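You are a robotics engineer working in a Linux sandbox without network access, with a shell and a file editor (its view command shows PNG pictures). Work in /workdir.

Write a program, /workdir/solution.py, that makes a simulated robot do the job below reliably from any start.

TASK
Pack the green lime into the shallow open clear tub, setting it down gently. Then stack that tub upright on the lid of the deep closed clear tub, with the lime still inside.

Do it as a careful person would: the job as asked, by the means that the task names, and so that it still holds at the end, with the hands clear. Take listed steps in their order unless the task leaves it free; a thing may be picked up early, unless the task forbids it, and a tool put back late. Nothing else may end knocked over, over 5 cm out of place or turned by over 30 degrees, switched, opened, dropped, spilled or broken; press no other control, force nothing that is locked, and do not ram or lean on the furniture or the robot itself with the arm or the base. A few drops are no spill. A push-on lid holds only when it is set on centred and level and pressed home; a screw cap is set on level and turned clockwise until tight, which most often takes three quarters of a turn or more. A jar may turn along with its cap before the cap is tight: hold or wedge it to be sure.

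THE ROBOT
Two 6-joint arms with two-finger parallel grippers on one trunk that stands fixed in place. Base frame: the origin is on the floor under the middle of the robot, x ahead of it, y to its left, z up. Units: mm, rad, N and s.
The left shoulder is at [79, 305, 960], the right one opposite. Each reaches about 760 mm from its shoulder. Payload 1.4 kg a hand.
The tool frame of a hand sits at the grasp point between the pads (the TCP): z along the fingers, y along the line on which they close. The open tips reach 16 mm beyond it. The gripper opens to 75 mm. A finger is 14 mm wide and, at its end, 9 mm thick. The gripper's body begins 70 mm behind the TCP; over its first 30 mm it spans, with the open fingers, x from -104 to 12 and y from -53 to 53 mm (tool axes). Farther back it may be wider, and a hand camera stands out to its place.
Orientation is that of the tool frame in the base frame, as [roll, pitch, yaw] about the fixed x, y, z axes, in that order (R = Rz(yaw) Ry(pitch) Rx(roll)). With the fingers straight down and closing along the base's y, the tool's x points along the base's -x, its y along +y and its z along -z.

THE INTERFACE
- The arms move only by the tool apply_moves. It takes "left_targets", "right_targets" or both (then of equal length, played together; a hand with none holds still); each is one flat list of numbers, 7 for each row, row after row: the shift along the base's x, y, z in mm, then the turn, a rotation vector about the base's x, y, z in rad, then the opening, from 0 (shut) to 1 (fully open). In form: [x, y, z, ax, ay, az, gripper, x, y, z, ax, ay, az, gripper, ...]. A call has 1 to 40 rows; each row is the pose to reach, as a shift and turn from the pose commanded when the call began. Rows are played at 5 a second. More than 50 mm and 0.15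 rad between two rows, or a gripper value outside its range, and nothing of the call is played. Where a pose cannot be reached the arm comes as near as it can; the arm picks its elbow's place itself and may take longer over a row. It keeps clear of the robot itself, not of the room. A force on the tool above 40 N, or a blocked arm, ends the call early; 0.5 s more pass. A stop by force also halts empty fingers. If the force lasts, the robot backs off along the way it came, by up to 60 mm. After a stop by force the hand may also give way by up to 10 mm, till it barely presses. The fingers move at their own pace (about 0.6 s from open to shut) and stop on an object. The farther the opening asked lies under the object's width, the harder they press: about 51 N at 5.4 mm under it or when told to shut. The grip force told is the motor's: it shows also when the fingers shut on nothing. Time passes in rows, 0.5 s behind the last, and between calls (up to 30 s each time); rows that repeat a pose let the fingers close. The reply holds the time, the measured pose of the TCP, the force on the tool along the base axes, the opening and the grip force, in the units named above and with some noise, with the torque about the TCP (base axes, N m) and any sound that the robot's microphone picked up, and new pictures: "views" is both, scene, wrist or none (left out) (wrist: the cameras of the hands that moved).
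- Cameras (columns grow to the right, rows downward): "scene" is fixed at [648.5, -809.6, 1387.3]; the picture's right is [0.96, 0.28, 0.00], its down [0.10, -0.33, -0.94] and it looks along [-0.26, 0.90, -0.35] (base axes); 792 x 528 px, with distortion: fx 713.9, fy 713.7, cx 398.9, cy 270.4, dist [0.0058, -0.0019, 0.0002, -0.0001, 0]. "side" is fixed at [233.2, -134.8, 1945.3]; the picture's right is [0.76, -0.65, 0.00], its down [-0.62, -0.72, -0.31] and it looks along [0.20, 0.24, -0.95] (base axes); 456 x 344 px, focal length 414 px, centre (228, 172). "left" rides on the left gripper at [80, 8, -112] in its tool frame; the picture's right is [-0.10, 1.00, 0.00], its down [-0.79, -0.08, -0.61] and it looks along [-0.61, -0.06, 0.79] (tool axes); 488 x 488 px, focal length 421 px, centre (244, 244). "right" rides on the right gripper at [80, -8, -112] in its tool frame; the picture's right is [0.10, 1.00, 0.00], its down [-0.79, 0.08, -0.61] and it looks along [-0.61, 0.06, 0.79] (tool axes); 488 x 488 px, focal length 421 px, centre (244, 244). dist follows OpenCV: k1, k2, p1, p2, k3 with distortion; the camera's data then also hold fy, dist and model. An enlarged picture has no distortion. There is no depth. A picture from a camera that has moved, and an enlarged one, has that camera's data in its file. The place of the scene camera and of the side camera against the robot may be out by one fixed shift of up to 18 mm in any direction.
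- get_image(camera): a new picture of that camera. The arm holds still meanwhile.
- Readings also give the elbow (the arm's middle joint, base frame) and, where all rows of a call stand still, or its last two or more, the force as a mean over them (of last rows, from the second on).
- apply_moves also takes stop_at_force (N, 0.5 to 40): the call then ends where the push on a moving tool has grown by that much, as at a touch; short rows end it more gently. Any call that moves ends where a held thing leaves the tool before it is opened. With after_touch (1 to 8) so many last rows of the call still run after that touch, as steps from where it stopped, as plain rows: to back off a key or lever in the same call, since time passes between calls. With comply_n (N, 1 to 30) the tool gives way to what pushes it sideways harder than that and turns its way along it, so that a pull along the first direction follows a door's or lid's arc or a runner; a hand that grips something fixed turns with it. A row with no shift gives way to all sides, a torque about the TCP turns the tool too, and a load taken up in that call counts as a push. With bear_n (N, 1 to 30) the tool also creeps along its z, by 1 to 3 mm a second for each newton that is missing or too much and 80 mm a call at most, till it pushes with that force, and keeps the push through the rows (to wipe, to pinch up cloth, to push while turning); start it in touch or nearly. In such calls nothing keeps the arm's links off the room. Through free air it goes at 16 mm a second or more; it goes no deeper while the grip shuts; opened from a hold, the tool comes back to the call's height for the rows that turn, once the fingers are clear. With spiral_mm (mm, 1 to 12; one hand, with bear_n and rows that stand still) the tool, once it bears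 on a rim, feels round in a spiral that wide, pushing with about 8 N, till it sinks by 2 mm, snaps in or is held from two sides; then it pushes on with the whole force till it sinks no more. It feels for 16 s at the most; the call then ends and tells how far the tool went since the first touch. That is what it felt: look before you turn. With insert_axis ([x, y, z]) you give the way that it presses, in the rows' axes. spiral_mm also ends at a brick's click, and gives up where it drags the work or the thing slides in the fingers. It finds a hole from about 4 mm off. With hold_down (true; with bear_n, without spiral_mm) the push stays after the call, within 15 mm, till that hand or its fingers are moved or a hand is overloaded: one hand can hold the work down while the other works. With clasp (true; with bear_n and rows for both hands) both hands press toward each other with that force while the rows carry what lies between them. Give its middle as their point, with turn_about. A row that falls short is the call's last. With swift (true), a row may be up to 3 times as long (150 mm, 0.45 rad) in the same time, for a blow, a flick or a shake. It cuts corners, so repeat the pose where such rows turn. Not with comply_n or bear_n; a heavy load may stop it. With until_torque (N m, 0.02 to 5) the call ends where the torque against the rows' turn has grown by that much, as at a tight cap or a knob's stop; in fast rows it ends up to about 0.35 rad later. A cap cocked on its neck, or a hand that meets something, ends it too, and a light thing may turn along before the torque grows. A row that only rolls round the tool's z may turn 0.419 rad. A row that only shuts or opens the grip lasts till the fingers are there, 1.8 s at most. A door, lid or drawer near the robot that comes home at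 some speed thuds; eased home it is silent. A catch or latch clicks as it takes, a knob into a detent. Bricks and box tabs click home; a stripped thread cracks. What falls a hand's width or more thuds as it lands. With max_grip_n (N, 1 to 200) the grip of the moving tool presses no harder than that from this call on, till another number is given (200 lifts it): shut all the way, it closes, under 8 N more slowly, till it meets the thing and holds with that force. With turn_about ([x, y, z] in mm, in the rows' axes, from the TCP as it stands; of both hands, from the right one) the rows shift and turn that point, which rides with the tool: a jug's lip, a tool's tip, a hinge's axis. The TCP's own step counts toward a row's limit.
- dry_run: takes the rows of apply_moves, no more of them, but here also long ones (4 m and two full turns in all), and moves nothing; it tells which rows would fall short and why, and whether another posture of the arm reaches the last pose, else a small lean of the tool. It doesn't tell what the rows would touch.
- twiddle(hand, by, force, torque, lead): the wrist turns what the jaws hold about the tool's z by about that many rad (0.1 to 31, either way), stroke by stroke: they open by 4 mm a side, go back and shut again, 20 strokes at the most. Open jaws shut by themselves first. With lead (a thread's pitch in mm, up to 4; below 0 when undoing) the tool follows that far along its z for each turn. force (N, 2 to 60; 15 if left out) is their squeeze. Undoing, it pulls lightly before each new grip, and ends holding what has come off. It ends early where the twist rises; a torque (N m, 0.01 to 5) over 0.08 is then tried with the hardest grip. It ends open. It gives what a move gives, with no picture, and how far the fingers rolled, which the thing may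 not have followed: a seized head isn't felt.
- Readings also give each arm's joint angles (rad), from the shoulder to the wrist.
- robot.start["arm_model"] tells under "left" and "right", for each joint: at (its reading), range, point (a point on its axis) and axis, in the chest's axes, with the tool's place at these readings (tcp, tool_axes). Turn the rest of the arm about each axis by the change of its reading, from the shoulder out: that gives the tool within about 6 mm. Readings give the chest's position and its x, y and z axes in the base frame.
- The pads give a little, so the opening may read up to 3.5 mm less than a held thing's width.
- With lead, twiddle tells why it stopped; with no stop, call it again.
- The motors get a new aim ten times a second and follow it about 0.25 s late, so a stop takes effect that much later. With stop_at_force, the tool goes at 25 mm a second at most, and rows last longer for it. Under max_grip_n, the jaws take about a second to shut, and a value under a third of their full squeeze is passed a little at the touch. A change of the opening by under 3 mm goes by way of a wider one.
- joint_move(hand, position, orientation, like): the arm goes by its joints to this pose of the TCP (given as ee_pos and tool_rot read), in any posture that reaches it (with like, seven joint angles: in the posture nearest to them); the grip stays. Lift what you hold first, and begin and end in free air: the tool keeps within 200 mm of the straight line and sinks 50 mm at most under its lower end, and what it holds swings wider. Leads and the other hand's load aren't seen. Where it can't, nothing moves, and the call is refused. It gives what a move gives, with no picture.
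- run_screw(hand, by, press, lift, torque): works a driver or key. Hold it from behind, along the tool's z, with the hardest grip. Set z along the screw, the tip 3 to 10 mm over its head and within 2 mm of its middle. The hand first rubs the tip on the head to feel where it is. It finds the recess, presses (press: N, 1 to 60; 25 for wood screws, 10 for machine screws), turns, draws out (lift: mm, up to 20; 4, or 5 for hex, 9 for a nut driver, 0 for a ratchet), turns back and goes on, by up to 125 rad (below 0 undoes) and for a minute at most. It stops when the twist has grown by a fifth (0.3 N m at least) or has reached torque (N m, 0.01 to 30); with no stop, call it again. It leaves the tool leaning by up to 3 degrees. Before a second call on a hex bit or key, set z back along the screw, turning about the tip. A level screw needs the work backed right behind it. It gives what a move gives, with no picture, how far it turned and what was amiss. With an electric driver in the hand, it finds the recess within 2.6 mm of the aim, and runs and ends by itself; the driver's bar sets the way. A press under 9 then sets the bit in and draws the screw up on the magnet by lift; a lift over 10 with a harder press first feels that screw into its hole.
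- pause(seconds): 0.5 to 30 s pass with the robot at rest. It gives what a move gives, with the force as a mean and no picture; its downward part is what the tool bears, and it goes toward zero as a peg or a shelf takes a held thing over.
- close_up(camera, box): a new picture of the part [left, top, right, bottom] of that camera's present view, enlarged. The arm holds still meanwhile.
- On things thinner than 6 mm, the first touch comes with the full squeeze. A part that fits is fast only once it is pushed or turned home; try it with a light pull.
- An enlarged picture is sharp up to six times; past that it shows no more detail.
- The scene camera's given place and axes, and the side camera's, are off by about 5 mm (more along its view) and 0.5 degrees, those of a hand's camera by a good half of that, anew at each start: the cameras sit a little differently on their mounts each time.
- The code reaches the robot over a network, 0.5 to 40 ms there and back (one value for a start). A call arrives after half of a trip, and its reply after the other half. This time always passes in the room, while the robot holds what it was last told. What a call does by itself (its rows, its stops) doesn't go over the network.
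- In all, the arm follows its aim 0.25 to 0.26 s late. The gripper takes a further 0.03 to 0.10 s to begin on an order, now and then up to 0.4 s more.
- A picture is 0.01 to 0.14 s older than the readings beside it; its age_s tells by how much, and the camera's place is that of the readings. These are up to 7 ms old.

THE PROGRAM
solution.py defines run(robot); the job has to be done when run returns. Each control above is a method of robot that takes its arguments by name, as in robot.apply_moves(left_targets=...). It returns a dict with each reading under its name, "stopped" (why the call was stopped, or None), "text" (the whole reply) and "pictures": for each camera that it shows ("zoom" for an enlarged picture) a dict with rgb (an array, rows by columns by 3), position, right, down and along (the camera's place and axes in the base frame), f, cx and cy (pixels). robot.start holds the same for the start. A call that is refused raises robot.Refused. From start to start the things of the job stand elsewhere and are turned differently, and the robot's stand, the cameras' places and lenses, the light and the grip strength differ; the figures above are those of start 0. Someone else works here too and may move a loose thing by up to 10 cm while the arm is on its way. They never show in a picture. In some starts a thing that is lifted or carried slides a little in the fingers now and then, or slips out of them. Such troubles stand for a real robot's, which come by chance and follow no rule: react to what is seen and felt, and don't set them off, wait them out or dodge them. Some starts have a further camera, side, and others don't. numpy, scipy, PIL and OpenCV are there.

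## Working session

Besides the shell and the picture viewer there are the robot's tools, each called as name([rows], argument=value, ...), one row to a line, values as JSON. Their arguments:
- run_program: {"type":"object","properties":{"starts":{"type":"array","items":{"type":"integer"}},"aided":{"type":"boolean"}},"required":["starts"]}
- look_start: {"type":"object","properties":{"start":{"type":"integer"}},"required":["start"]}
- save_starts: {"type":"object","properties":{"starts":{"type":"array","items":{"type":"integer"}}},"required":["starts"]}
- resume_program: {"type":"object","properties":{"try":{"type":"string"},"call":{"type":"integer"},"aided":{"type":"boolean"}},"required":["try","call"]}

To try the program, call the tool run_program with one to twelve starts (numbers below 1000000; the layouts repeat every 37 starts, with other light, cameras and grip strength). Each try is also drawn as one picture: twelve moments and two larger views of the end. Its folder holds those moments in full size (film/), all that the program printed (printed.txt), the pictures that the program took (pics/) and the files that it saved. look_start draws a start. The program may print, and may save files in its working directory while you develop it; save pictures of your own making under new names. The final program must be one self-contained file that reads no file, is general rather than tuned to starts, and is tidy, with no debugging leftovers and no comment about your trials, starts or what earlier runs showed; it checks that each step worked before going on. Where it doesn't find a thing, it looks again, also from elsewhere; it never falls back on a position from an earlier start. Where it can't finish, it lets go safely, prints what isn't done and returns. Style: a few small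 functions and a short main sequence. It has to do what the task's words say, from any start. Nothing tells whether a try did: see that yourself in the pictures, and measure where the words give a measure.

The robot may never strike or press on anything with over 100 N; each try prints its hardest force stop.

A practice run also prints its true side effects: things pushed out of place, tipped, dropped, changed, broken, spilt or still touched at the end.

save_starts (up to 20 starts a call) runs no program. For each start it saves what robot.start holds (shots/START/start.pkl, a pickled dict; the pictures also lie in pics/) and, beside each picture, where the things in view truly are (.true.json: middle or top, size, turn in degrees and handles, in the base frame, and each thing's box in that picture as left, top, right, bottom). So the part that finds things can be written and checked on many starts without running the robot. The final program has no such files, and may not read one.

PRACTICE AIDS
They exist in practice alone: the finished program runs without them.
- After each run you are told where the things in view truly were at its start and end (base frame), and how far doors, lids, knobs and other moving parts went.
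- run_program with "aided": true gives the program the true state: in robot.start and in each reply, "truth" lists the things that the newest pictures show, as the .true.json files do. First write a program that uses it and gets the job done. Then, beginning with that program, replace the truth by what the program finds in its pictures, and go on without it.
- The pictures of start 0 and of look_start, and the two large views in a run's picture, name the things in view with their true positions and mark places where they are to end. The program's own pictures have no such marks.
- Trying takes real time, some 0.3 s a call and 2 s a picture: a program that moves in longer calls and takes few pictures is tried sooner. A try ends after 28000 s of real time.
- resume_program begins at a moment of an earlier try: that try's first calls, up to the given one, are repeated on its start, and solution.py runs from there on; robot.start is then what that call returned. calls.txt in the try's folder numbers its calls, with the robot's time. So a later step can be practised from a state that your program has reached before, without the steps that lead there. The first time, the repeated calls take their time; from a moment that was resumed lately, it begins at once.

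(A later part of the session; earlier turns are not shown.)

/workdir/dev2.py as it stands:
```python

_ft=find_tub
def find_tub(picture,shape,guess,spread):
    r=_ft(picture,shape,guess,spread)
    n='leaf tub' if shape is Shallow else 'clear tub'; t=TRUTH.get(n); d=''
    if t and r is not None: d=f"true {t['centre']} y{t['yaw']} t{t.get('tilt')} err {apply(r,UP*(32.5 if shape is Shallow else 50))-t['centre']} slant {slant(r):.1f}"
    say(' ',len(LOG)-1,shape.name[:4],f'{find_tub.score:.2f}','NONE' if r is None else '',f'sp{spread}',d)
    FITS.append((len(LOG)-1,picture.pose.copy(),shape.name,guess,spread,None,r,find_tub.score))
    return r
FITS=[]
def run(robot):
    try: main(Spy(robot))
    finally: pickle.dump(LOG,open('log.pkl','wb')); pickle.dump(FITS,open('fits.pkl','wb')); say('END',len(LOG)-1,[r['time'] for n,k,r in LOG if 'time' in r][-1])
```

```bash
cd /workdir; ls; wc -l p1.py p2.py p3.py p4.py dev.py dev2.py; cat p1.py
```

```text
a1.py
a2.py
a3.py
a4.py
a5.py
a6.py
b.sh
data.py
data2.py
dev.py
dev2.py
devlib.py
e1.py
e2.py
e3.py
e4.py
e5.py
e6.py
e7.py
e8.py
fit0.py
fit1.py
fit2.py
fr.py
fr2.py
kin.py
lg.py
m.py
mont.py
my
obs.py
old
ov.py
p1.py
p2.py
p3.py
p4.py
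pics
pl.py
runs
shots
sm.sh
solution.py
start0
t.py
t2.py
t3.py
t4.py
t5.py
t6.py
t7.py
t8.py
t9.py
tab.py
tp.py
tp2.py
tp3.py
tv.py
vis.py
  226 p1.py
  235 p2.py
  135 p3.py
  322 p4.py
   24 dev.py
   13 dev2.py
  955 total
"""Put the lime into the shallow tub, then stack that tub on the lid of the deep one."""
from contextlib import suppress
from itertools import product

import cv2
import numpy as np
from numpy.linalg import inv
from scipy.spatial.transform import Rotation

UP = np.array([0.0, 0.0, 1.0])
COUNTER = 900.0

JOINTS = [0, 1, 3, 4, 5, 6]
JOINT_LAG = np.array([4, 11.5, 7.5, 6, 6.5, 5]) / 1000    # rad that friction holds each joint back
EASY_POSTURE = np.array([0, 0.5, 1.4, 0.5, 1.57, 0])
LEAST_ELBOW = 0.25                                        # rad short of a stretched arm


class Trouble(Exception):
    """A step did not work."""


# ---------------------------------------------------------------- geometry

def turn(axis, degrees):
    return Rotation.from_euler(axis, degrees, degrees=True).as_matrix()


def from_rotvec(vector):
    return Rotation.from_rotvec(vector).as_matrix()


def to_rotvec(matrix):
    return Rotation.from_matrix(matrix).as_rotvec()


def frame(position, rotation=np.eye(3)):
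    pose = np.eye(4)
    pose[:3, :3], pose[:3, 3] = rotation, position
    return pose


def shifted(pose, shift):
    return frame(pose[:3, 3] + shift, pose[:3, :3])


def apply(pose, points):
    return points @ pose[:3, :3].T + pose[:3, 3]


def backed(pose, distance):
    """The tool drawn back along its fingers."""
    return shifted(pose, -distance * pose[:3, 2])


def apart(first, second):
    return np.linalg.norm((first - second)[:3, 3])


def angle(first, second):
    return np.degrees(np.linalg.norm(to_rotvec(first[:3, :3] @ second[:3, :3].T)))


def unit(vector):
    return vector / np.linalg.norm(vector)


def heading(vector):
    return np.degrees(np.arctan2(vector[1], vector[0]))


def slant(pose):
    return np.degrees(np.arccos(min(1.0, pose[2, 2])))


def pointing(azimuth, tilt):
    """Tool axes with the fingers swung from straight down toward the azimuth."""
    return turn('z', azimuth) @ turn('y', -tilt) @ np.diag([-1.0, 1.0, -1.0])


def between(first, last, step):
    """Poses along the straight way, at most step mm (or the like in angle) apart."""
    shift, spin = last[:3, 3] - first[:3, 3], to_rotvec(last[:3, :3] @ first[:3, :3].T)
    count = int(max(np.linalg.norm(shift), 330 * np.linalg.norm(spin)) / step) + 1
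    return [frame(first[:3, 3] + part * shift, from_rotvec(part * spin) @ first[:3, :3])
            for part in np.arange(1, count + 1) / count]


# ---------------------------------------------------------------- arms

def wrist_axes(axes):
    return np.array([axes[4], axes[5], np.cross(axes[4], axes[5])])


class Arm:
    """One arm: its kinematics, its camera, and moves that allow for the friction in its joints."""

    def __init__(self, robot, side):
        model, chest = robot.start['arm_model'][side], np.array(robot.start['chest position'])
        self.robot, self.side, self.reading = robot, side, robot.start
        self.zero, self.limits = np.array(model['at'])[JOINTS], np.array(model['range'])[JOINTS]
        self.points = np.array(model['point'])[JOINTS] + chest
        self.axes = np.array([unit(axis) for axis in np.array(model['axis'])[JOINTS]])
        self.tool = frame(model['tcp'] + chest, from_rotvec(to_rotvec(np.transpose(model['tool_axes']))))
        self.lead, self.sag, self.flex = np.zeros(6), np.zeros(6), np.zeros(3)
        self.opening, self.view = 1.0, None

    @property
    def joints(self):
        return np.array(self.reading[self.side + '_joint angles'])[JOINTS]

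    @property
    def pose(self):
        return self.forward(self.joints)[0]

    @property
    def gap(self):
        return self.reading[self.side + '_finger_gap']

    @property
    def holding(self):
        return self.opening == 0 and self.gap > 5

    def chain(self, joints):
        """The tool's pose as the motors have it, and a point and the direction of each joint's axis."""
        link, points, axes = np.eye(4), [], []
        spins = from_rotvec(self.axes * (joints - self.zero)[:, None])
        for spin, point, axis in zip(spins, self.points, self.axes):
            points.append(apply(link, point))
            axes.append(link[:3, :3] @ axis)
            link = link @ frame(point - spin @ point, spin)
        return link @ self.tool, np.array(points), np.array(axes)

    def forward(self, joints):
        """The same, with the tool turned by the flex that was seen in the wrist."""
        pose, points, axes = self.chain(joints)
        return frame(pose[:3, 3], from_rotvec(self.flex @ wrist_axes(axes)) @ pose[:3, :3]), points, axes

    def solve(self, pose, joints=EASY_POSTURE):
        """Joint angles for the pose, and how far (rad) they keep from their limits."""
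        for _ in range(25):
            now, points, axes = self.forward(joints)
            error = np.r_[pose[:3, 3] - now[:3, 3], 200 * to_rotvec(pose[:3, :3] @ now[:3, :3].T)]
            if np.linalg.norm(error) < 0.1:
                room = min((joints - self.limits[:, 0]).min(), (self.limits[:, 1] - joints).min())
                return joints, min(room, (joints[2] - LEAST_ELBOW) / 2)
            jacobian = np.vstack([np.cross(axes, now[:3, 3] - points).T, 200 * axes.T])
            step = np.linalg.solve(jacobian.T @ jacobian + 30 * np.eye(6), jacobian.T @ error)
            joints = joints + step * min(1.0, 0.5 / np.abs(step).max())
        return joints, -1.0

    def send(self, rows, **options):
        """Play rows of shift, turn and opening."""
        try:
            self.reading = self.robot.apply_moves(**{self.side + '_targets': np.ravel(rows).tolist()}, **options)
        except self.robot.Refused as refusal:
            raise Trouble(str(refusal)) from None

    def play(self, way):
        """Run through joint angles, each aimed past by the lag and by the sag seen so far."""
        poses = [self.chain(self.joints + self.lead + self.sag)[0]]
        for last, aim in zip([self.joints, *way, way[-1]], [*way, way[-1], way[-1]]):
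            self.lead = np.clip(self.lead + 10 * (aim - last), -JOINT_LAG, JOINT_LAG)
            command = np.clip(aim + self.lead + self.sag, *self.limits.T)
            command[2] = max(command[2], LEAST_ELBOW)
            poses += between(poses[-1], self.chain(command)[0], 46)
        for at in range(0, len(poses) - 1, 40):
            origin, *part = poses[at:at + 41]
            self.send([(*(pose - origin)[:3, 3], *to_rotvec(pose[:3, :3] @ origin[:3, :3].T), self.opening) for pose in part])
            if self.reading['stopped'] or apart(self.pose, part[-1]) > 70:
                self.lead = self.sag = np.zeros(6)
                raise Trouble(self.reading['stopped'] or f'the {self.side} hand did not get there')
        if apart(self.pose, self.forward(way[-1])[0]) > 40:
            raise Trouble(f'the {self.side} hand did not get there')
        self.sag = np.clip(command - self.lead - self.joints, -0.1, 0.1)

    def reaching(self, pose, give=60):
        """The pose, with the fingers swung outward by as many degrees as it takes to reach it, up to give."""
        outward = unit(np.cross(pose[:3, 3] - self.points[0], UP))
        for swing in range(0, give + 1, 2):
            easier = frame(pose[:3, 3], from_rotvec(np.radians(swing) * outward) @ pose[:3, :3])
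            if self.solve(easier)[1] > (0.04 if swing else 0.01):
                return easier
        raise Trouble(f'the {self.side} hand cannot reach that far')

    def move(self, *poses, step=28, give=60):
        """Go through the poses, step mm a row; the way is straight as far as the joints allow."""
        way, poses = [self.joints], [self.reaching(pose, give) for pose in poses]
        for first, last in zip((self.pose, *poses), poses):
            stations = [self.solve(pose, way[-1]) for pose in between(first, last, 60)[:-1]]
            for aim in [joints for joints, room in stations if room > 0.03] + [self.solve(last)[0]]:
                count = len(between(self.forward(way[-1])[0], self.forward(aim)[0], step))
                way += list(np.linspace(way[-1], aim, count + 1)[1:])
        self.play(way[1:])

    def facing(self, position, tilt=30):
        """A pose at the position with the fingers pointing down and away from the shoulder."""
        return self.reaching(frame(position, pointing(heading(position - self.points[0]), tilt)))

    def grip(self, gap, rows=5, **options):
        """Shut the fingers (gap 0), or open them steadily to the gap."""
        self.opening = min(gap / 75, 1.0)
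        for _ in range(2):
            steps = np.linspace(min(self.gap / 75, self.opening), self.opening, rows + 1)[1:]
            self.send([(0, 0, 0, 0, 0, 0, step) for step in steps], **options)
            if self.gap > 75 * self.opening - 4:
                break

    def look(self, box=None):
        """A picture from the hand's camera, or an enlarged part of one, placed by the corrected pose."""
        reply = self.robot.close_up(camera=self.side, box=box) if box else self.robot.get_image(camera=self.side)
        read = frame(self.reading[self.side + '_ee_pos'],
                     Rotation.from_euler('xyz', self.reading[self.side + '_tool_rot']).as_matrix())
        return Picture(reply['pictures']['zoom' if box else self.side], self.pose @ inv(read))

    def level(self, tub):
        """Correct the hand's pose, and its last view's, so that the tub in that view stands flat on the counter."""
        pose, _, axes = self.forward(self.joints)
        fix = frame(pose[:3, 3], from_rotvec(np.cross(tub[:3, 2], UP))) @ frame(-pose[:3, 3])
        rise, wrist = (COUNTER - (fix @ tub)[2, 3]) * UP, wrist_axes(axes)
        self.flex = to_rotvec(fix[:3, :3] @ from_rotvec(self.flex @ wrist)) @ inv(wrist)
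        self.tool, self.points = shifted(self.tool, rise), self.points + rise
        self.view.pose = shifted(fix @ self.view.pose, rise)
        return shifted(fix @ tub, rise)
```

```bash
cd /workdir; cat p2.py
```

```text
# ---------------------------------------------------------------- seeing

TUB_HALF = np.array([88.0, 81.0])      # both tubs, over the rim
LIME_WIDTH = 46.4
DIRECTIONS = np.arange(24) * np.pi / 12


class Picture:
    """An image and the pose of its camera. Pixels are complex numbers: column + 1j * row."""

    def __init__(self, data, fix):
        self.rgb, self.f, self.middle = data['rgb'].astype(np.float32), data['f'], data['cx'] + 1j * data['cy']
        self.pose = fix @ frame(data['position'], np.transpose([data['right'], data['down'], data['along']]))

    @property
    def eye(self):
        return self.pose[:3, 3]

    def project(self, points):
        x, y, depth = np.moveaxis((points - self.eye) @ self.pose[:3, :3], -1, 0)
        return self.middle + self.f * (x + 1j * y) / np.maximum(depth, 1)

    def rays(self, pixels):
        slope = (pixels - self.middle) / self.f
        return np.c_[slope.real, slope.imag, np.ones(len(slope))] @ self.pose[:3, :3].T

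    def box(self, point, size):
        """The square part of the picture that shows size mm round the point."""
        pixel, half = self.project(point), int(self.f * size / 2 / np.linalg.norm(point - self.eye))
        left, top = (int(np.clip(v - half, 0, len(self.rgb) - 2 * half)) for v in (pixel.real, pixel.imag))
        return [left, top, left + 2 * half, top + 2 * half]

    def on_plane(self, point, base, height):
        """Where the line of sight to the point lies so high over the pose base."""
        first, last = apply(inv(base), np.array([self.eye, point]))[:, 2]
        return self.eye + (point - self.eye) * (height - first) / (last - first)


def ring(inset, radius, height):
    """Points and tangents of a rounded rectangle that lies so far inside a tub's rim."""
    points, tangents = [], []
    along, arc = np.linspace(-0.9, 0.9, 10), np.exp(1j * np.radians([11, 34, 56, 79]))
    for side in range(4):
        a, b = np.roll(TUB_HALF, side) - inset - radius
        points += list(np.r_[a + radius + 1j * b * along, a + 1j * b + radius * arc] * 1j ** side)
        tangents += list(np.r_[0 * along + 1j, 1j * arc] * 1j ** side)
    return np.array([[(p.real, p.imag, height) for p in points], [(t.real, t.imag, 0) for t in tangents]])


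class Shallow:
    """The open tub shows as four bright lines."""
    name, samples, least_scores = 'shallow tub', 224, (0.24, 0.28)
    rings = np.hstack([ring(0.7, 28.5, 64.2), ring(10.6, 26, 64.6), ring(10.9, 25.5, 49.4), ring(18.7, 23.6, 2.5)])

    @classmethod
    def outline(cls, eye):
        return cls.rings

    @staticmethod
    def edges(rgb, scale):
        sigma = max(0.8, 0.85 * scale)
        grey = cv2.GaussianBlur(np.log((rgb.mean(2) + 15) / (275 - rgb.mean(2))), (0, 0), sigma)
        xx, xy, yy = (cv2.Sobel(grey, -1, *order) * sigma ** 2 / 4 for order in ((2, 0), (1, 1), (0, 2)))
        across = [-(np.sin(a) ** 2 * xx - np.sin(2 * a) * xy + np.cos(a) ** 2 * yy) for a in DIRECTIONS]
        ridge = np.maximum([c - 2 * np.abs(xx + yy + c) for c in across], 0, dtype=np.float32)
        return ridge / (ridge + 0.05)


class Deep:
    """The closed tub is milky: its silhouette is bluer than what lies behind it."""
    name, samples, least_scores = 'deep tub', 128, (0.28, 0.35)
    lid, neck, foot = ring(0, 37, 100), ring(14.4, 23, 89), ring(20.6, 23, 7)

    @classmethod
    def outline(cls, eye):
        def facing(loop):
            return np.cross(eye - loop[0], loop[1])[:, 2] > 0

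        def bearing(loop):
            return np.angle(((loop[0] - eye) @ [1, 1j, 0]) / (-eye @ [1, 1j, 0]))

        body, lid = bearing(cls.neck), bearing(cls.lid)
        parts = [cls.lid[:, ~facing(cls.lid) | (lid < body.min()) | (lid > body.max())], cls.foot[:, facing(cls.foot)]]
        for corner, sense in ((body.argmin(), 1), (body.argmax(), -1)):
            wall = cls.neck[0, corner] - cls.foot[0, corner]
            parts.append([cls.foot[0, corner] + np.outer(np.linspace(0.1, 0.7, 8), wall), [sense * unit(wall)] * 8])
        return np.hstack(parts)

    @staticmethod
    def edges(rgb, scale):
        sigma = max(1.2, 1.3 * scale)
        tint = cv2.GaussianBlur(np.log((rgb[..., 2] + 15) / (rgb[..., 0] + 15)), (0, 0), sigma)
        x, y = (cv2.Sobel(tint, -1, *order) * sigma / 8 for order in ((1, 0), (0, 1)))
        step = np.maximum([np.sin(a) * x - np.cos(a) * y - 1.5 * np.abs(np.cos(a) * x + np.sin(a) * y)
                           for a in DIRECTIONS], 0, dtype=np.float32)
        return step / (step + 0.02)


def sample(maps, pixels, directions):
    """The edge strength at the pixels for lines that run in these directions; none outside the picture."""
    layer = np.rint(np.angle(directions) * 12 / np.pi).astype(int) % 24
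    row, column = (np.clip(np.rint(v).astype(int), 0, n - 1) for v, n in zip((pixels.imag, pixels.real), maps.shape[1:]))
    return maps[layer, row, column]


def fit_outlines(picture, shape, maps, poses, scale):
    """Pull the outline onto the nearest edges from each of the poses; return (score, pose), the best first."""
    outlines = [shape.outline(apply(inv(pose), picture.eye)) for pose in poses]
    outlines = np.array([line[:, np.linspace(0, line.shape[1] - 1, shape.samples).astype(int)] for line in outlines])
    poses, offsets = np.array(poses), np.linspace(-2.5, 2.5, 21)
    axes = picture.pose[:3, :3].T
    for reach in (4, 4, 3, 3, 2, 2, 1.5, 1.5, 1, 1):
        levers, tangents = np.einsum('nij,nkpj->knpi', poses[:, :3, :3], outlines)
        points = levers + poses[:, None, :3, 3]
        pixels = picture.project(points)
        along = picture.project(points + tangents) - pixels
        normal = 1j * along / np.maximum(np.abs(along), 1e-9)
        strength = sample(maps, pixels[..., None] + normal[..., None] * offsets * reach * scale, along[..., None])
        pull = strength ** 2 * np.exp(-offsets ** 2 / 2)
        weight = pull.max(-1, keepdims=True)
        peak = pull * (pull > 0.7 * weight) + 1e-9
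        miss = reach * (peak @ offsets) / peak.sum(-1)
        outward = ((pixels - picture.middle) * normal.conj()).real / picture.f
        depth = np.maximum((points - picture.eye) @ axes[2], 1)
        slope = np.stack([normal.real, normal.imag, -outward], -1) @ axes * (picture.f / scale / depth)[..., None]
        jacobian = np.concatenate([slope, np.cross(levers, slope) / 100], -1)
        weighted = (weight * jacobian).swapaxes(1, 2)
        step = np.linalg.solve(weighted @ jacobian + 0.004 * np.eye(6), weighted @ miss[..., None])[..., 0]
        poses[:, :3, 3] += step[:, :3]
        poses[:, :3, :3] = from_rotvec(step[:, 3:] / 100) @ poses[:, :3, :3]
    scores = strength[..., 10].mean(1) - 2 * (1 - poses[:, 2, 2])
    return sorted(zip(scores, poses), key=lambda fit: -fit[0])


def likely_poses(picture, shape, maps, guess, spread, yaws, scale):
    """The places on a grid round the guess where the outline lies near most edges."""
    kernel = np.ones((2 * int(2 * scale) + 1,) * 2)
    wide = np.array([cv2.GaussianBlur(cv2.dilate(layer, kernel), (0, 0), 2 * scale) for layer in maps])
    wide[:, [0, -1]] = wide[:, :, [0, -1]] = 0
    grid = np.arange(-spread, spread + 1, 8 if spread > 60 else 5)
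    shifts = np.stack(np.meshgrid(grid, grid, np.linspace(-42, 42, 7) if spread > 60 else np.linspace(-28, 28, 11)), -1).reshape(-1, 3)
    found = []
    for yaw in yaws:
        pose = guess @ frame(np.zeros(3), turn('z', yaw))
        outline = shape.outline(apply(inv(pose), picture.eye))
        points, tangents = outline[:, ::outline.shape[1] // 55 or 1]
        pixels = picture.project(apply(pose, points) + shifts[:, None])
        scores = sample(wide, pixels, picture.project(apply(pose, points + tangents) + shifts[:, None]) - pixels).mean(1)
        for _ in range(10):
            best = scores.argmax()
            found.append((scores[best], shifted(pose, shifts[best])))
            scores[np.abs(pixels[:, ::8] - pixels[best, ::8]).max(1) < 6 * scale] = 0
    return [pose for _, pose in sorted(found, key=lambda place: -place[0])[:30]]


def find_tub(picture, shape, guess, spread):
    """The pose of a tub (origin: the middle of its bottom) within spread mm of the guess, or None."""
    any_yaw, least_score = spread > 40, shape.least_scores[spread > 60]
    scale = picture.f / np.linalg.norm(guess[:3, 3] + 50 * UP - picture.eye)
    maps = shape.edges(picture.rgb, scale)
    maps[:, [0, -1]] = maps[:, :, [0, -1]] = 0
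    poses = likely_poses(picture, shape, maps, guess, spread, range(0, 90, 9) if any_yaw else (-5, 0, 5), scale)
    quarters = [frame(np.zeros(3), turn('z', yaw)) for yaw in ((0, 90) if any_yaw else (0,))]
    fits, random = [], np.random.default_rng(0)
    for _ in range(4):
        fits = fit_outlines(picture, shape, maps, [pose @ q for pose in poses for q in quarters], scale) + fits[:1]
        fits.sort(key=lambda fit: -fit[0])
        poses = [shifted(pose, random.normal(0, 10) * picture.pose[:3, 2])
                 @ frame(random.normal(0, 3, 3), from_rotvec(random.normal(0, 0.05, 3)))
                 for _, pose in fits[:1] * 12 + fits[1:7] * 3]
    find_tub.score = fits[0][0]
    score, pose = fits[0]
    return (pose if angle(pose, guess) < 90 else pose @ np.diag([-1, -1, 1, 1])) if score > least_score else None


def fit_oval(points):
    """The ellipse that most of the points lie on: their share, its middle, and its short and long diameter."""
    def near(oval):
        middle, diameters, angle = oval
        local = (points - middle) @ turn('z', angle)[:2, :2] / np.maximum(diameters, 1e-6)
        return np.abs(2 * np.linalg.norm(local, axis=1) - 1) < 0.04

    random = np.random.default_rng(0)
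    on = max((near(cv2.fitEllipseDirect(random.choice(points, 6, replace=False))) for _ in range(80)), key=np.sum)
    oval = cv2.fitEllipseDirect(points[on] if on.sum() > 6 else points)
    return near(oval).mean(), np.array(oval[0]), *sorted(oval[1])


def green_mask(rgb, least):
    """Where the picture is lime green by at least so much, allowing for its colour cast."""
    lit = np.log(rgb[rgb.mean(2) > 60] + 15)
    red, green, blue = np.moveaxis(np.log(rgb + 15) - 0.7 * np.median(lit - lit[:, 1:2], axis=0), -1, 0)
    mask = (green - blue > least) & (green - red > 0) & (red - blue > 0.4 * least) & (rgb[..., 1] > 25)
    return cv2.morphologyEx(mask.astype(np.uint8), cv2.MORPH_CLOSE, np.ones((9, 9)))


def find_limes(picture):
    """The middles of green, oval things, at the distance where they would be as thick as a lime."""
    rgb = cv2.GaussianBlur(picture.rgb, (0, 0), 1)
    greenness, limes = np.sqrt(np.maximum(rgb[..., 1] - rgb[..., 2], 0) + 10), []
    for least in (0.8, 0.5, 0.3):
        mask = green_mask(rgb, least)
        for contour in cv2.findContours(mask, cv2.RETR_EXTERNAL, cv2.CHAIN_APPROX_NONE)[0]:
            if cv2.contourArea(contour) < 300:
                continue
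            filled = cv2.fillPoly(np.zeros_like(mask), [contour], 1)
            _, radius, _, (x, y) = cv2.minMaxLoc(cv2.distanceTransform(filled, cv2.DIST_L2, 5))
            spokes = x + 1j * y + radius * np.outer(np.exp(2j * np.pi * np.arange(64) / 64), np.linspace(0.6, 1.7, 80))
            profile = cv2.remap(greenness, spokes.real.astype(np.float32), spokes.imag.astype(np.float32),
                                cv2.INTER_LINEAR, borderMode=cv2.BORDER_REPLICATE)
            rays = picture.rays(spokes[np.arange(64), (profile[:, :-4] - profile[:, 4:]).argmax(1) + 2])
            sight = unit(rays.mean(0))
            side = unit(np.cross(sight, picture.pose[:3, 1]))
            across = np.array([side, np.cross(sight, side)])
            share, middle, thin, thick = fit_oval((1000 * rays @ across.T / (rays @ sight)[:, None]).astype(np.float32))
            if share > 0.55 and thick < 1.4 * thin:
                distance = LIME_WIDTH / 2 / np.sin(np.arctan(thin / 2000))
                limes.append((share, picture.eye + distance * unit(sight + middle @ across / 1000)))
    return [lime for _, lime in sorted(limes, key=lambda lime: -lime[0])]


def lime_in(picture, tub):
    """Where on the tub's floor, in its own axes, a green patch of the lime's size lies; None if there is none."""
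    radius = picture.f * 26 / np.linalg.norm(apply(tub, LIME_OVER_TUB * UP) - picture.eye)
    reach = np.arange(-int(1.5 * radius), int(1.5 * radius) + 1)
    ratio = np.hypot(*np.meshgrid(reach, reach)) / radius
    pattern = np.interp(ratio, [0, 0.8, 1.25, 1.5], [1, 1, -0.5, 0])
    green = green_mask(cv2.GaussianBlur(picture.rgb, (0, 0), 1), 0.25).astype(np.float32)
    match = cv2.filter2D(green, -1, pattern / pattern[pattern > 0].sum(), borderType=cv2.BORDER_CONSTANT)
    spots = np.array([(x, y, LIME_OVER_TUB) for x, y in product(range(-52, 53), repeat=2)])
    scores = sample(match[None].repeat(24, 0), picture.project(apply(tub, spots)), 1)
    lime_in.score = scores.max()
    return spots[scores.argmax()] if scores.max() > 0.5 else None
```

```bash
cd /workdir; cat p3.py; cat p4.py; cat dev.py dev2.py
```

```text
# ---------------------------------------------------------------- planning

TUB_HEIGHT, LID_HEIGHT = 65.0, 115.0   # the shallow tub; the deep one up to the handle of its lid
WALL_LEAN = 16                         # degrees: fingers leaning so across the wall hold the tub without sag
LIME_OVER_COUNTER, LIME_OVER_TUB = 23.0, 27.0
CAMERA = np.array([80, 0, -112])
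# Balls (x, y, z, radius in tool axes) that stand for the gripper's body, its camera and the wrist.
HAND = np.array([(x, y, -82, 14) for x in (0, -92) for y in (-42, 0, 42)]
                + [(30, 0, -128, 10), (55, 0, -126, 10), (86, 0, -124, 24), (-44, 0, -150, 45), (-44, 0, -220, 45)])
FINGERS = np.array([(x, y, z, 12) for x, z in ((0, 4), (0, -35), (-35, -35)) for y in (-24, 24)])
OPEN_HAND = np.vstack([HAND, FINGERS * [1, 1.7, 1, 1]])
TUB_SHELL = np.array([(x * (78 - inset), y * (71 - inset), z, 10) for inset, z in ((0, 55), (16, 10))
                      for x, y in ((1, 0), (1, .6), (.9, .9), (.6, 1), (0, 1)) for x in (x, -x) for y in (y, -y)])


def clearance(pose, balls, tub, height):
    """The least distance from balls that ride on the pose to the box round a tub."""
    local = apply(inv(tub) @ pose, balls[:, :3])
    outside = np.c_[np.abs(local[:, :2]) - TUB_HALF + 25, local[:, 2] - height]
    sideways = np.linalg.norm(np.maximum(outside[:, :2], 0), axis=1) - 25
    return (np.hypot(np.maximum(sideways, 0), np.maximum(outside[:, 2], 0)) - balls[:, 3]).min()


def viewpoint(arm, target, distance, azimuth=None, off_axis=23, attempt=0):
    """A pose, high over the counter, from which the hand's camera sees the target clear of the fingers."""
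    if azimuth is None:
        azimuth = heading(target - arm.points[0])
    azimuth, distance = azimuth + (0, 30, -30)[attempt] * np.sign(arm.points[0, 1]), distance + 40 * attempt
    options = product(range(-40, 41, 10), range(40, 76, 5), range(-120, 121, 20), (0, 40, 90))
    for aside, tilt, roll, farther in sorted(options, key=lambda o: np.abs(np.subtract(o, [0, 50, 0, 0])) @ [1, 1.5, 0.12, 0.3]):
        sight = pointing(azimuth + aside, tilt)
        axes = sight @ turn('z', roll) @ turn('y', off_axis)
        pose = frame(target - (distance + farther) * sight[:, 2] - axes @ CAMERA, axes)
        if pose[2, 3] > COUNTER + 125 and pose[0, 3] > 250 and arm.solve(pose)[1] > 0.1:
            return pose
    raise Trouble(f'the {arm.side} hand cannot get a view')


def lime_grip(arm, lime, tub):
    """The steepest pose on the lime that the arm can take with its open hand clear of the tub."""
    place = [*lime[:2], COUNTER + LIME_OVER_COUNTER]
    options = product(range(-40, 41, 20), range(30, 76, 4), range(-90, 91, 15))
    for aside, tilt, roll in sorted(options, key=lambda o: abs(o[0]) + o[1] + abs(o[2]) / 2):
        pose = frame(place, pointing(heading(lime - arm.points[0]) + aside, tilt) @ turn('z', roll))
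        if all(clearance(p, OPEN_HAND, tub, TUB_HEIGHT) > 6 and arm.solve(p)[1] > 0.12
               and (apply(p, OPEN_HAND[:, :3])[:, 2] - OPEN_HAND[:, 3]).min() > COUNTER + 3
               for p in (pose, backed(pose, 35), backed(pose, 70))):
            return pose
    raise Trouble(f'the {arm.side} hand cannot get at the lime')


def can_pack(arm, tub):
    """Whether the hand reaches the middle of the tub without touching its rim."""
    with suppress(Trouble):
        return not on_lid(tub) and clearance(arm.facing(apply(tub, 20 * UP)), HAND, tub, TUB_HEIGHT) > 0
    return False


def wall_grips(lime):
    """Tool poses, in the shallow tub's own axes, that pinch a wall as near its middle as the lime allows."""
    fingers = np.array([(0, y, z) for y in (-27, 27) for z in (12, -4, -20)])
    for wall, azimuth, tilt in product(range(4), (0, 180), range(-20, 60, 5)):
        for aside in (0, 12, -12, 24, -24):
            rim = frame(np.zeros(3), turn('z', 90 * wall)) @ frame([aside, TUB_HALF[1 - wall % 2] - 6, TUB_HEIGHT - 1])
            grip = backed(rim @ frame(np.zeros(3), turn('x', -WALL_LEAN) @ pointing(azimuth, tilt)), -24 / np.cos(np.radians(tilt)))
            if lime is None or np.linalg.norm(apply(grip, fingers) - lime, axis=1).min() > 34:
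                if clearance(grip, HAND, np.eye(4), TUB_HEIGHT) > 3:
                    yield grip, abs(aside)
                break


def carry_route(tub, goal, pull):
    """Poses of the tub: just off the ground, high enough for the goal and pulled nearer, and over the goal."""
    over = max(goal[2, 3], tub[2, 3]) + 35
    flat = from_rotvec(np.cross(tub[:3, 2], UP)) @ tub[:3, :3]
    return [shifted(tub, 35 * UP), frame([*tub[:2, 3] + pull, over], flat), frame([*goal[:2, 3], over], goal[:3, :3])]


def plan_carry(arm, tub, lime, goals, deep):
    """The best (score, grip, goal, pull) for this arm to take the shallow tub to one of the goals, or None."""
    def margin(poses, joints=EASY_POSTURE):
        worst = 1.0
        for pose in poses:
            joints, room = arm.solve(pose, joints)
            free = min(clearance(pose, np.vstack([HAND, FINGERS]), deep, LID_HEIGHT),
                       (apply(pose, HAND[:, :3])[:, 2] - HAND[:, 3]).min() - COUNTER)
            worst = min(worst, room / 0.25, (free - 5) / 25)
            if worst < 0.2:
                break
        return worst

    def handling(pose):
        return margin([pose, backed(pose, 70), backed(pose, 130), shifted(pose, 35 * UP)])

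    def hides(place, grip):
        return (place @ grip - place)[1, 3] * np.sign(arm.points[0, 1]) < -35

    plans = []
    for grip, aside in wall_grips(lime):
        pick = handling(tub @ grip)
        for goal in goals if pick >= 0.2 else []:
            place = 0 if on_lid(goal) and hides(goal, grip) else handling(goal @ grip)
            for pull in ((0, 0), (-30, 0), (-25, 25), (-60, 0), (-50, 50), (-90, 20)) if place >= 0.3 else []:
                route = carry_route(tub, goal, pull)
                way = between(route[0], route[1], 40) + between(route[1], route[2], 80)
                if min(clearance(pose, TUB_SHELL, deep, LID_HEIGHT) for pose in way) < 10:
                    continue
                room = min(pick, place, margin([pose @ grip for pose in way]))
                if room >= 0.2:
                    cost = angle(goal, tub) / 400 + np.hypot(*pull) / 300 + aside / 60 + hides(tub, grip)
                    plans.append((room - cost, grip, goal, pull))
                if room >= 0.6:
                    break
    return max(plans, key=lambda plan: plan[0], default=None)


def on_lid(tub):
    return tub[2, 3] > COUNTER + LID_HEIGHT / 2


def lid_goals(deep):
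    return [deep @ frame(LID_HEIGHT * UP, turn('z', yaw)) for yaw in range(0, 360, 90)]


def choose_carry(arms, tub, lime, deep):
    """An arm and its plan: the first arm's to the lid if the lime is packed, else to a place from where that works."""
    plan = lime is not None and plan_carry(arms[0], tub, lime, lid_goals(deep), deep)
    if plan:
        return arms[0], plan
    beside = [frame(deep[:3, 3] + [-20, -280 * np.sign(deep[1, 3]), 0], turn('z', yaw)) for yaw in range(0, 360, 90)]
    beside = [place for place in beside if plan_carry(arms[0], place, lime, lid_goals(deep), deep)]
    plans = [(arm, plan) for arm in arms if (plan := plan_carry(arm, tub, lime, beside, deep))]
    if not plans:
        raise Trouble('no hand can take the shallow tub from where it is')
    return max(plans, key=lambda choice: choice[1][0])
# ---------------------------------------------------------------- finding the things

LIME_SHARE = 0.3                       # of the weight of the packed tub
FAR = 130                              # mm round a place within which a look finds a thing


def park(arm):
    """Take the empty hand up and back to its own side."""
    if arm.holding:
        set_down(arm, [], arm.gap + 20)
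    x, y, z = arm.pose[:3, 3]
    way = [arm.facing(np.array([min(x, 300) if z < COUNTER else x, y, COUNTER + 125]), 14)] if z < COUNTER + 110 else []
    home, arm.opening = frame([300, 1.1 * arm.points[0, 1], COUNTER + 220], pointing(0, 38)), 1.0
    if apart(arm.pose, home) > 25:
        arm.move(*way, home)


def by_distance(arms, point):
    return sorted(arms, key=lambda arm: abs(arm.points[0, 1] - point[1]))


def places(first):
    """Places along the counter to look at, outward from the first."""
    sideways = [first + y for y in (0, -170, 170, -340, 340, -510, 510) if abs(first + y) < 620]
    return [frame([x, y, COUNTER]) for part in (sideways[:3], sideways[3:]) for x in (540, 660) for y in part]


def see_tub(arm, shape, guess, distance, spread=FAR, aim=40, attempts=3, level=True, **view):
    """Look for a tub near the guess, if need be from other sides; one that stands on the counter also levels the hand."""
    for attempt in range(attempts):
        arm.move(viewpoint(arm, guess[:3, 3] + aim * UP, distance, attempt=attempt, **view))
        arm.view = arm.look()
        tub = find_tub(arm.view, shape, guess, spread)
        if tub is not None:
            return arm.level(tub) if level and not on_lid(tub) and slant(tub) < 10 else tub
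    raise Trouble(f'the {shape.name} is not where it was expected')


def see_lime(picture, guess):
    """The lime on the counter near the guess, placed by both its size and the counter's height."""
    for lime in find_limes(picture):
        lying = picture.on_plane(lime, frame(COUNTER * UP), LIME_OVER_COUNTER)
        fits = np.linalg.norm(lime - lying) < 0.2 * np.linalg.norm(lime - picture.eye)
        if fits and np.linalg.norm(lying - guess) < 1.5 * FAR:
            return (lime + lying) / 2
    raise Trouble('the lime is not where it was expected')


def search(arms, name, guesses, see):
    """Look at one place after the other, each with the nearer hand, till see(arm, guess) finds the thing."""
    for guess in guesses:
        arm, other = by_distance(arms, guess[:3, 3] - [0, 80, 0])
        with suppress(Trouble):
            park(other)
            return see(arm, guess)
    raise Trouble(f'the {name} was not found')


def survey_deep(arm, guess):
    rough = see_tub(arm, Deep, guess, 420, attempts=2, level=False, off_axis=27)
    return see_tub(arm, Deep, frame([*rough[:2, 3], COUNTER]), 380, off_axis=25)


def survey_shallow(arm, guess):
    tub = see_tub(arm, Shallow, guess, 380, attempts=1)
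    if apart(tub, guess) > 70:
        tub = see_tub(arm, Shallow, tub, 330)
    return tub, lime_in(arm.view, tub)


def survey_lime(arm, guess):
    target = guess[:3, 3] + LIME_OVER_COUNTER * UP
    arm.move(viewpoint(arm, target, 400))
    return see_lime(arm.look(), target)


# ---------------------------------------------------------------- letting go

def let_go(arm, gap):
    """Open slowly and draw the hand out backward."""
    arm.grip(gap, 8)
    arm.move(backed(arm.pose, 60), backed(arm.pose, 130), step=14)


def lower(arm, give=60):
    """Sink slowly, step by step, till the hand no longer follows: what it holds has come to rest."""
    for _ in range(40):
        start = arm.pose
        with suppress(Trouble):
            if arm.holding:
                arm.move(shifted(start, -10 * UP), step=4, give=give)
        if arm.pose[2, 3] > start[2, 3] - 4.5:
            break


def set_down(arm, way, gap, give=60):
    """Take what the hand holds along the way, lower it till it rests, and let go."""
    for pose in way:
        with suppress(Trouble):
            if arm.holding:
                arm.move(pose, step=16, give=give)
    lower(arm, give)
    let_go(arm, gap)


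# ---------------------------------------------------------------- packing the lime

def pick_lime(arm, lime, tub):
    """Close in on the lime, looking again on the way, and grip it lightly."""
    for _ in range(4):
        arm.move(viewpoint(arm, lime, 270))
        lime = see_lime(arm.look(), lime)
        grip = lime_grip(arm, lime, tub)
        arm.move(backed(grip, 70))
        lime = see_lime(arm.look(), lime)
        if np.linalg.norm(lime - grip[:3, 3]) < 25:
            break
    else:
        raise Trouble('the lime keeps moving')
    grip = frame(lime, grip[:3, :3])
    try:
        arm.move(backed(grip, 35), grip, step=12)
        arm.grip(0, 7, max_grip_n=12)
        if not 38 < arm.gap < 64:
            raise Trouble('the fingers missed the lime')
    except Trouble:
        let_go(arm, 75)
        raise
    return grip


def held_lime(arm, picture):
    """The lime's middle in the axes of the hand that holds it."""
    seen = [apply(inv(arm.pose), lime) for lime in find_limes(picture)]
    return next((lime * [1, 0, 1] for lime in seen if np.linalg.norm(lime) < 25), np.zeros(3))


def put_lime(arm, pose):
    """Lower the lime till it touches, which it should at about the pose, and release it there."""
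    arm.move(shifted(pose, 25 * UP), step=16)
    arm.move(shifted(pose, 3 * UP), step=4)
    lower(arm)
    say(f'   put lag {arm.pose[2,3]-pose[2,3]:.1f}')
    if arm.pose[2, 3] > pose[2, 3] + 18:
        raise Trouble('something is under the lime')
    let_go(arm, arm.gap + 12)


def hover_over(arm, tub):
    """Bring the lime over the tub; return the tub as seen from there, and the picture."""
    for _ in range(3):
        if not arm.holding:
            raise Trouble('the lime slipped out')
        tub = see_tub(arm, Shallow, tub, 350, off_axis=19)
        arm.move(shifted(backed(arm.facing(apply(tub, LIME_OVER_TUB * UP)), 25), 65 * UP))
        picture = arm.look()
        near = find_tub(picture, Shallow, tub, 15)
        if arm.holding and near is not None:
            near[:3, 3] = picture.on_plane(near[:3, 3], tub, 0)
            if apart(near, tub) < 25:
                return near, picture
    raise Trouble('the shallow tub keeps moving')


def pack_lime(arm, lime, tub):
    """Take the lime and set it down in the middle of the tub; if that fails, put it back."""
    grip = pick_lime(arm, lime, tub)
    above = shifted(grip, 115 * UP)
    try:
        arm.move(above, step=20)
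        tub, picture = hover_over(arm, tub)
        put_lime(arm, arm.facing(apply(tub, LIME_OVER_TUB * UP)) @ frame(-held_lime(arm, picture)))
    except Trouble:
        if arm.holding:
            set_down(arm, [frame([*arm.pose[:2, 3], above[2, 3]], arm.pose[:3, :3]), above, shifted(grip, 18 * UP)], 75)
        raise


# ---------------------------------------------------------------- moving the shallow tub

def look_on(watcher, shape, guess, spread=FAR):
    """See a tub with the second hand from its own side, well clear of the hand at work."""
    aim = 95 if shape is Deep else 40
    return see_tub(watcher, shape, guess, 440, spread, aim, azimuth=-70 * np.sign(watcher.points[0, 1]))


def watch_tub(watcher, expected, spread=30):
    """The shallow tub near the expected pose in an enlarged picture, and that picture."""
    picture = watcher.look(watcher.view.box(expected[:3, 3] + 10 * UP, 340))
    tub = find_tub(picture, Shallow, expected, spread)
    if tub is None:
        raise Trouble('the shallow tub is not where it should be')
    return tub, picture


def take_tub(holder, watcher, planned, grip):
    """Pinch the tub's wall; return where the holder and where the watcher have the tub."""
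    seen, tub = look_on(watcher, Shallow, planned), see_tub(holder, Shallow, planned, 330)
    if apart(tub, planned) > 45 or apart(tub, seen) > 55 or angle(tub, planned) > 15:
        raise Trouble('the shallow tub has moved')
    holder.opening = 0.6
    try:
        holder.move(backed(tub @ grip, 130), backed(tub @ grip, 70))
        if apart(watch_tub(watcher, seen)[0], seen) > 14:
            raise Trouble('the shallow tub has moved')
        holder.move(tub @ grip, step=12)
        holder.grip(0, max_grip_n=200)
        if not 8 < holder.gap < 18:
            raise Trouble('the fingers missed the wall of the tub')
    except Trouble:
        let_go(holder, 45)
        raise
    return tub, seen


def seat_tub(holder, watcher, tub, lime, deep):
    """Steer the weight of the held tub over the lid's narrow handle and lower it till it rests there."""
    deep, lowered = look_on(watcher, Deep, deep), False
    for allowed in np.linspace(2.3, 4.5, 10):
        if not holder.holding:
            raise Trouble('the tub slipped out')
        tub, picture = watch_tub(watcher, tub, 40)
        deep = find_tub(picture, Deep, deep, 15)
        if deep is None:
            raise Trouble('the deep tub is not where it was')
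        seen = lime_in(picture, tub)
        lime = lime if seen is None else seen
        goal = min(lid_goals(deep), key=lambda goal: angle(goal, tub)) @ frame(-LIME_SHARE * lime * [1, 1, 0])
        along, across, gap = (tub - goal)[:3, 3] @ deep[:3, :3]
        say(f'   seat along {along:.1f} across {across:.1f} gap {gap:.1f} ang {angle(goal,tub):.1f} lime {lime} seen {seen is not None}')
        aligned = abs(across) < allowed and abs(along) < 3 * allowed and slant(inv(goal) @ tub) < allowed + 1
        if aligned and lowered and gap < 5:
            return
        start, change = holder.pose, shifted(goal, (-7 if aligned else 9) * UP) @ inv(tub)
        way = [shifted(start, (10 - gap) * UP)] if gap < 4 and not aligned else []
        holder.move(*way, change @ start, step=4 if aligned else 10, give=4)
        tub, lowered = holder.pose @ inv(start) @ tub, aligned
    raise Trouble('the tub would not settle over the handle')


def carry_tub(holder, watcher, tub, lime, deep, plan):
    """Take the shallow tub to the plan's goal while the other hand watches; if that fails, put it back."""
    _, grip, goal, pull = plan
    tub, seen = take_tub(holder, watcher, tub, grip)
    route, way_back = carry_route(tub, goal, pull), [shifted(tub, 15 * UP)]
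    try:
        holder.move(shifted(tub, 14 * UP) @ grip, step=7, give=8)
        for station in route[:2]:
            holder.move(station @ grip, step=12, give=8)
            expected = holder.pose @ inv(grip)
            held = tub @ inv(seen) @ watch_tub(watcher, seen @ inv(tub) @ expected)[0]
            say(f'   held off {apart(held,expected):.1f} ang {angle(held,expected):.1f}')
            grip = inv(held) @ holder.pose
            if not holder.holding or apart(held, expected) > 22 or angle(held, expected) > 11:
                raise Trouble('the tub slid in the fingers')
            way_back.insert(0, station)
        holder.move(route[2] @ grip, step=20, give=8)
        way_back.insert(0, shifted(route[2], 10 * UP))
        if on_lid(goal):
            seat_tub(holder, watcher, holder.pose @ inv(grip), lime, deep)
    except Trouble:
        with suppress(Trouble):
            park(watcher)
        set_down(holder, [pose @ grip for pose in way_back], 42, give=12)
        raise
    if on_lid(goal):
        let_go(holder, 42)
    else:
        set_down(holder, [shifted(goal, 15 * UP) @ grip], 42, give=8)


def move_tub(arms, tub, lime, deep):
    """Take the shallow tub onto the lid or, as a first step, to a handier place. Return where it went."""
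    holder, plan = choose_carry(by_distance(arms, deep[:3, 3]), tub, lime, deep)
    say('   plan',holder.side,(plan[2]@plan[1]-plan[2])[:3,3],plan[2][:3,3],plan[3])
    park(holder)
    carry_tub(holder, next(arm for arm in arms if arm is not holder), tub, lime, deep, plan)
    return plan[2]


def check_stack(arms, tub):
    """See the stack from the side: the deep tub, and whether the shallow one stands level on the middle of its lid."""
    holder, watcher = by_distance(arms, tub[:3, 3])
    park(holder)
    deep = look_on(watcher, Deep, frame([*tub[:2, 3], COUNTER]), 50)
    stack = inv(deep) @ watch_tub(watcher, tub, 50)[0]
    say('   stack',stack[:3,3],slant(stack))
    return deep, slant(stack) < 6 and apart(stack, frame(LID_HEIGHT * UP)) < 25


# ---------------------------------------------------------------- the job

def main(robot):
    arms = [Arm(robot, 'left'), Arm(robot, 'right')]
    tubs, deeps, missing = [], [], 'the lime is not packed'
    for _ in range(10):
        try:
            for arm in arms:
                park(arm)
            tub, lime = search(arms, 'shallow tub', tubs + places(0), survey_shallow)
            say('round',tub[:3,3],slant(tub),lime)
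            tubs = [tub]
            if lime is None:
                found = search(arms, 'lime', places(-280), survey_lime)
                arm = by_distance(arms, found)[0]
                if can_pack(arm, tub):
                    pack_lime(arm, found, tub)
                    continue
            if on_lid(tub):
                deep, stacked = check_stack(arms, tub)
                if stacked and lime is not None:
                    park(arms[0]); park(arms[1])
                    print('The lime is in the shallow tub, and that stands on the lid.')
                    return
            else:
                deep = search(arms, 'deep tub', deeps + places(280), survey_deep)
            deeps = [deep]
            tubs = [tub, lid_goals(deep)[0]]
            tubs.insert(0, move_tub(arms, tub, lime, deep))
        except Trouble as trouble:
            say('TROUBLE',len(LOG)-1,trouble)
    print('Not done.')

# ---- dev hooks
import pickle,builtins
np.set_printoptions(suppress=True,linewidth=200,precision=1)
def say(*a): builtins.print(*a,file=open("out.txt","a"))
LOG=[]; TRUTH={}
MODEL={'left': {'at': [-0.26913, 0.12479, 0.0, 2.0731, 0.94527, 1.57917, -0.2721], 'range': [[-2.58309, 3.01942], [-1.53589, 2.05949], [0.0, 0.0], [0.03491, 3.05433], [-1.53589, 1.53589], [0.03491, 3.10669], [-2.05949, 2.05949]], 'point': [[60.0, 300.0, -40.9], [79.3, 305.3, 0.0], [79.3, 305.3, 0.0], [111.0, 314.0, 261.9], [336.2, 376.1, 166.8], [374.1, 386.6, 92.7], [335.9, 376.4, 57.5]], 'axis': [[0.0, 0.0, -1.0], [-0.2659, 0.964, 0.0], [0.0, 0.0, 0.0], [-0.2659, 0.964, 0.0], [-0.2659, 0.964, 0.0], [0.964, 0.2659, -0.0015], [0.0037, -0.0077, 1.0]], 'slides': [False, False, False, False, False, False, False], 'tcp': [291.4, 377.5, -73.4], 'tool_axes': [[-1.0, 0.0029, 0.0037], [0.003, 1.0, 0.0077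], [-0.0037, 0.0077, -1.0]]}, 'right': {'at': [-0.26983, 0.12846, 0.0, 2.07764, 0.93253, 1.57533, -0.28239], 'range': [[-2.58309, 3.01942], [-1.53589, 2.05949], [0.0, 0.0], [0.03491, 3.05433], [-1.53589, 1.53589], [0.03491, 3.10669], [-2.05949, 2.05949]], 'point': [[60.0, -300.0, -40.9], [79.3, -305.3, 0.0], [79.3, -305.3, 0.0], [111.9, -314.3, 261.8], [336.2, -376.4, 164.7], [374.5, -387.0, 90.9], [336.5, -376.6, 55.4]], 'axis': [[0.0, 0.0, 1.0], [0.2665, 0.9638, 0.0], [0.0, 0.0, 0.0], [0.2665, 0.9638, 0.0], [0.2665, 0.9638, 0.0], [-0.9638, 0.2665, -0.0029], [0.0016, -0.0052, -1.0]], 'slides': [False, False, False, False, False, False, False], 'tcp': [292.7, -377.9, -75.6], 'tool_axes': [[-0.9999, -0.0127, -0.0016], [-0.0127, 0.9999, -0.0052], [0.0016, -0.0052, -1.0]]}}
class Spy:
    def __init__(s,r): s.r=r; s.start=dict(r.start); s.start.setdefault('arm_model',MODEL); s.Refused=r.Refused; s.note('start',{},r.start)
    def note(s,n,k,r):
        LOG.append((n,k,r))
        for t in r.get('truth',[]): TRUTH[t['name']]=t
    def __getattr__(s,n):
        def f(**k):
            r=getattr(s.r,n)(**k); s.note(n,k,r)
            if r.get('stopped') or 'reach' in r['text'] or 'sound' in r['text']: say('   #',len(LOG)-1,(r.get('stopped') or '')[:90],[l[:150] for l in r['text'].split('\n') if 'reach' in l or 'sound' in l])
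            return r
        return f
def tr(n): return np.array(TRUTH[n]['centre'])
def show(tag,*names):
    say(len(LOG)-1,tag,*[f"{n} {tr(n)} y{TRUTH[n].get('yaw')} t{TRUTH[n].get('tilt')} |" for n in names or ('lime','leaf tub')])
def run(robot):
    try: main(Spy(robot))
    finally: pickle.dump(LOG,open('log.pkl','wb'))

_ft=find_tub
def find_tub(picture,shape,guess,spread):
    r=_ft(picture,shape,guess,spread)
    n='leaf tub' if shape is Shallow else 'clear tub'; t=TRUTH.get(n); d=''
    if t and r is not None: d=f"true {t['centre']} y{t['yaw']} t{t.get('tilt')} err {apply(r,UP*(32.5 if shape is Shallow else 50))-t['centre']} slant {slant(r):.1f}"
    say(' ',len(LOG)-1,shape.name[:4],f'{find_tub.score:.2f}','NONE' if r is None else '',f'sp{spread}',d)
    FITS.append((len(LOG)-1,picture.pose.copy(),shape.name,guess,spread,None,r,find_tub.score))
    return r
FITS=[]
def run(robot):
    try: main(Spy(robot))
    finally: pickle.dump(LOG,open('log.pkl','wb')); pickle.dump(FITS,open('fits.pkl','wb')); say('END',len(LOG)-1,[r['time'] for n,k,r in LOG if 'time' in r][-1])
```

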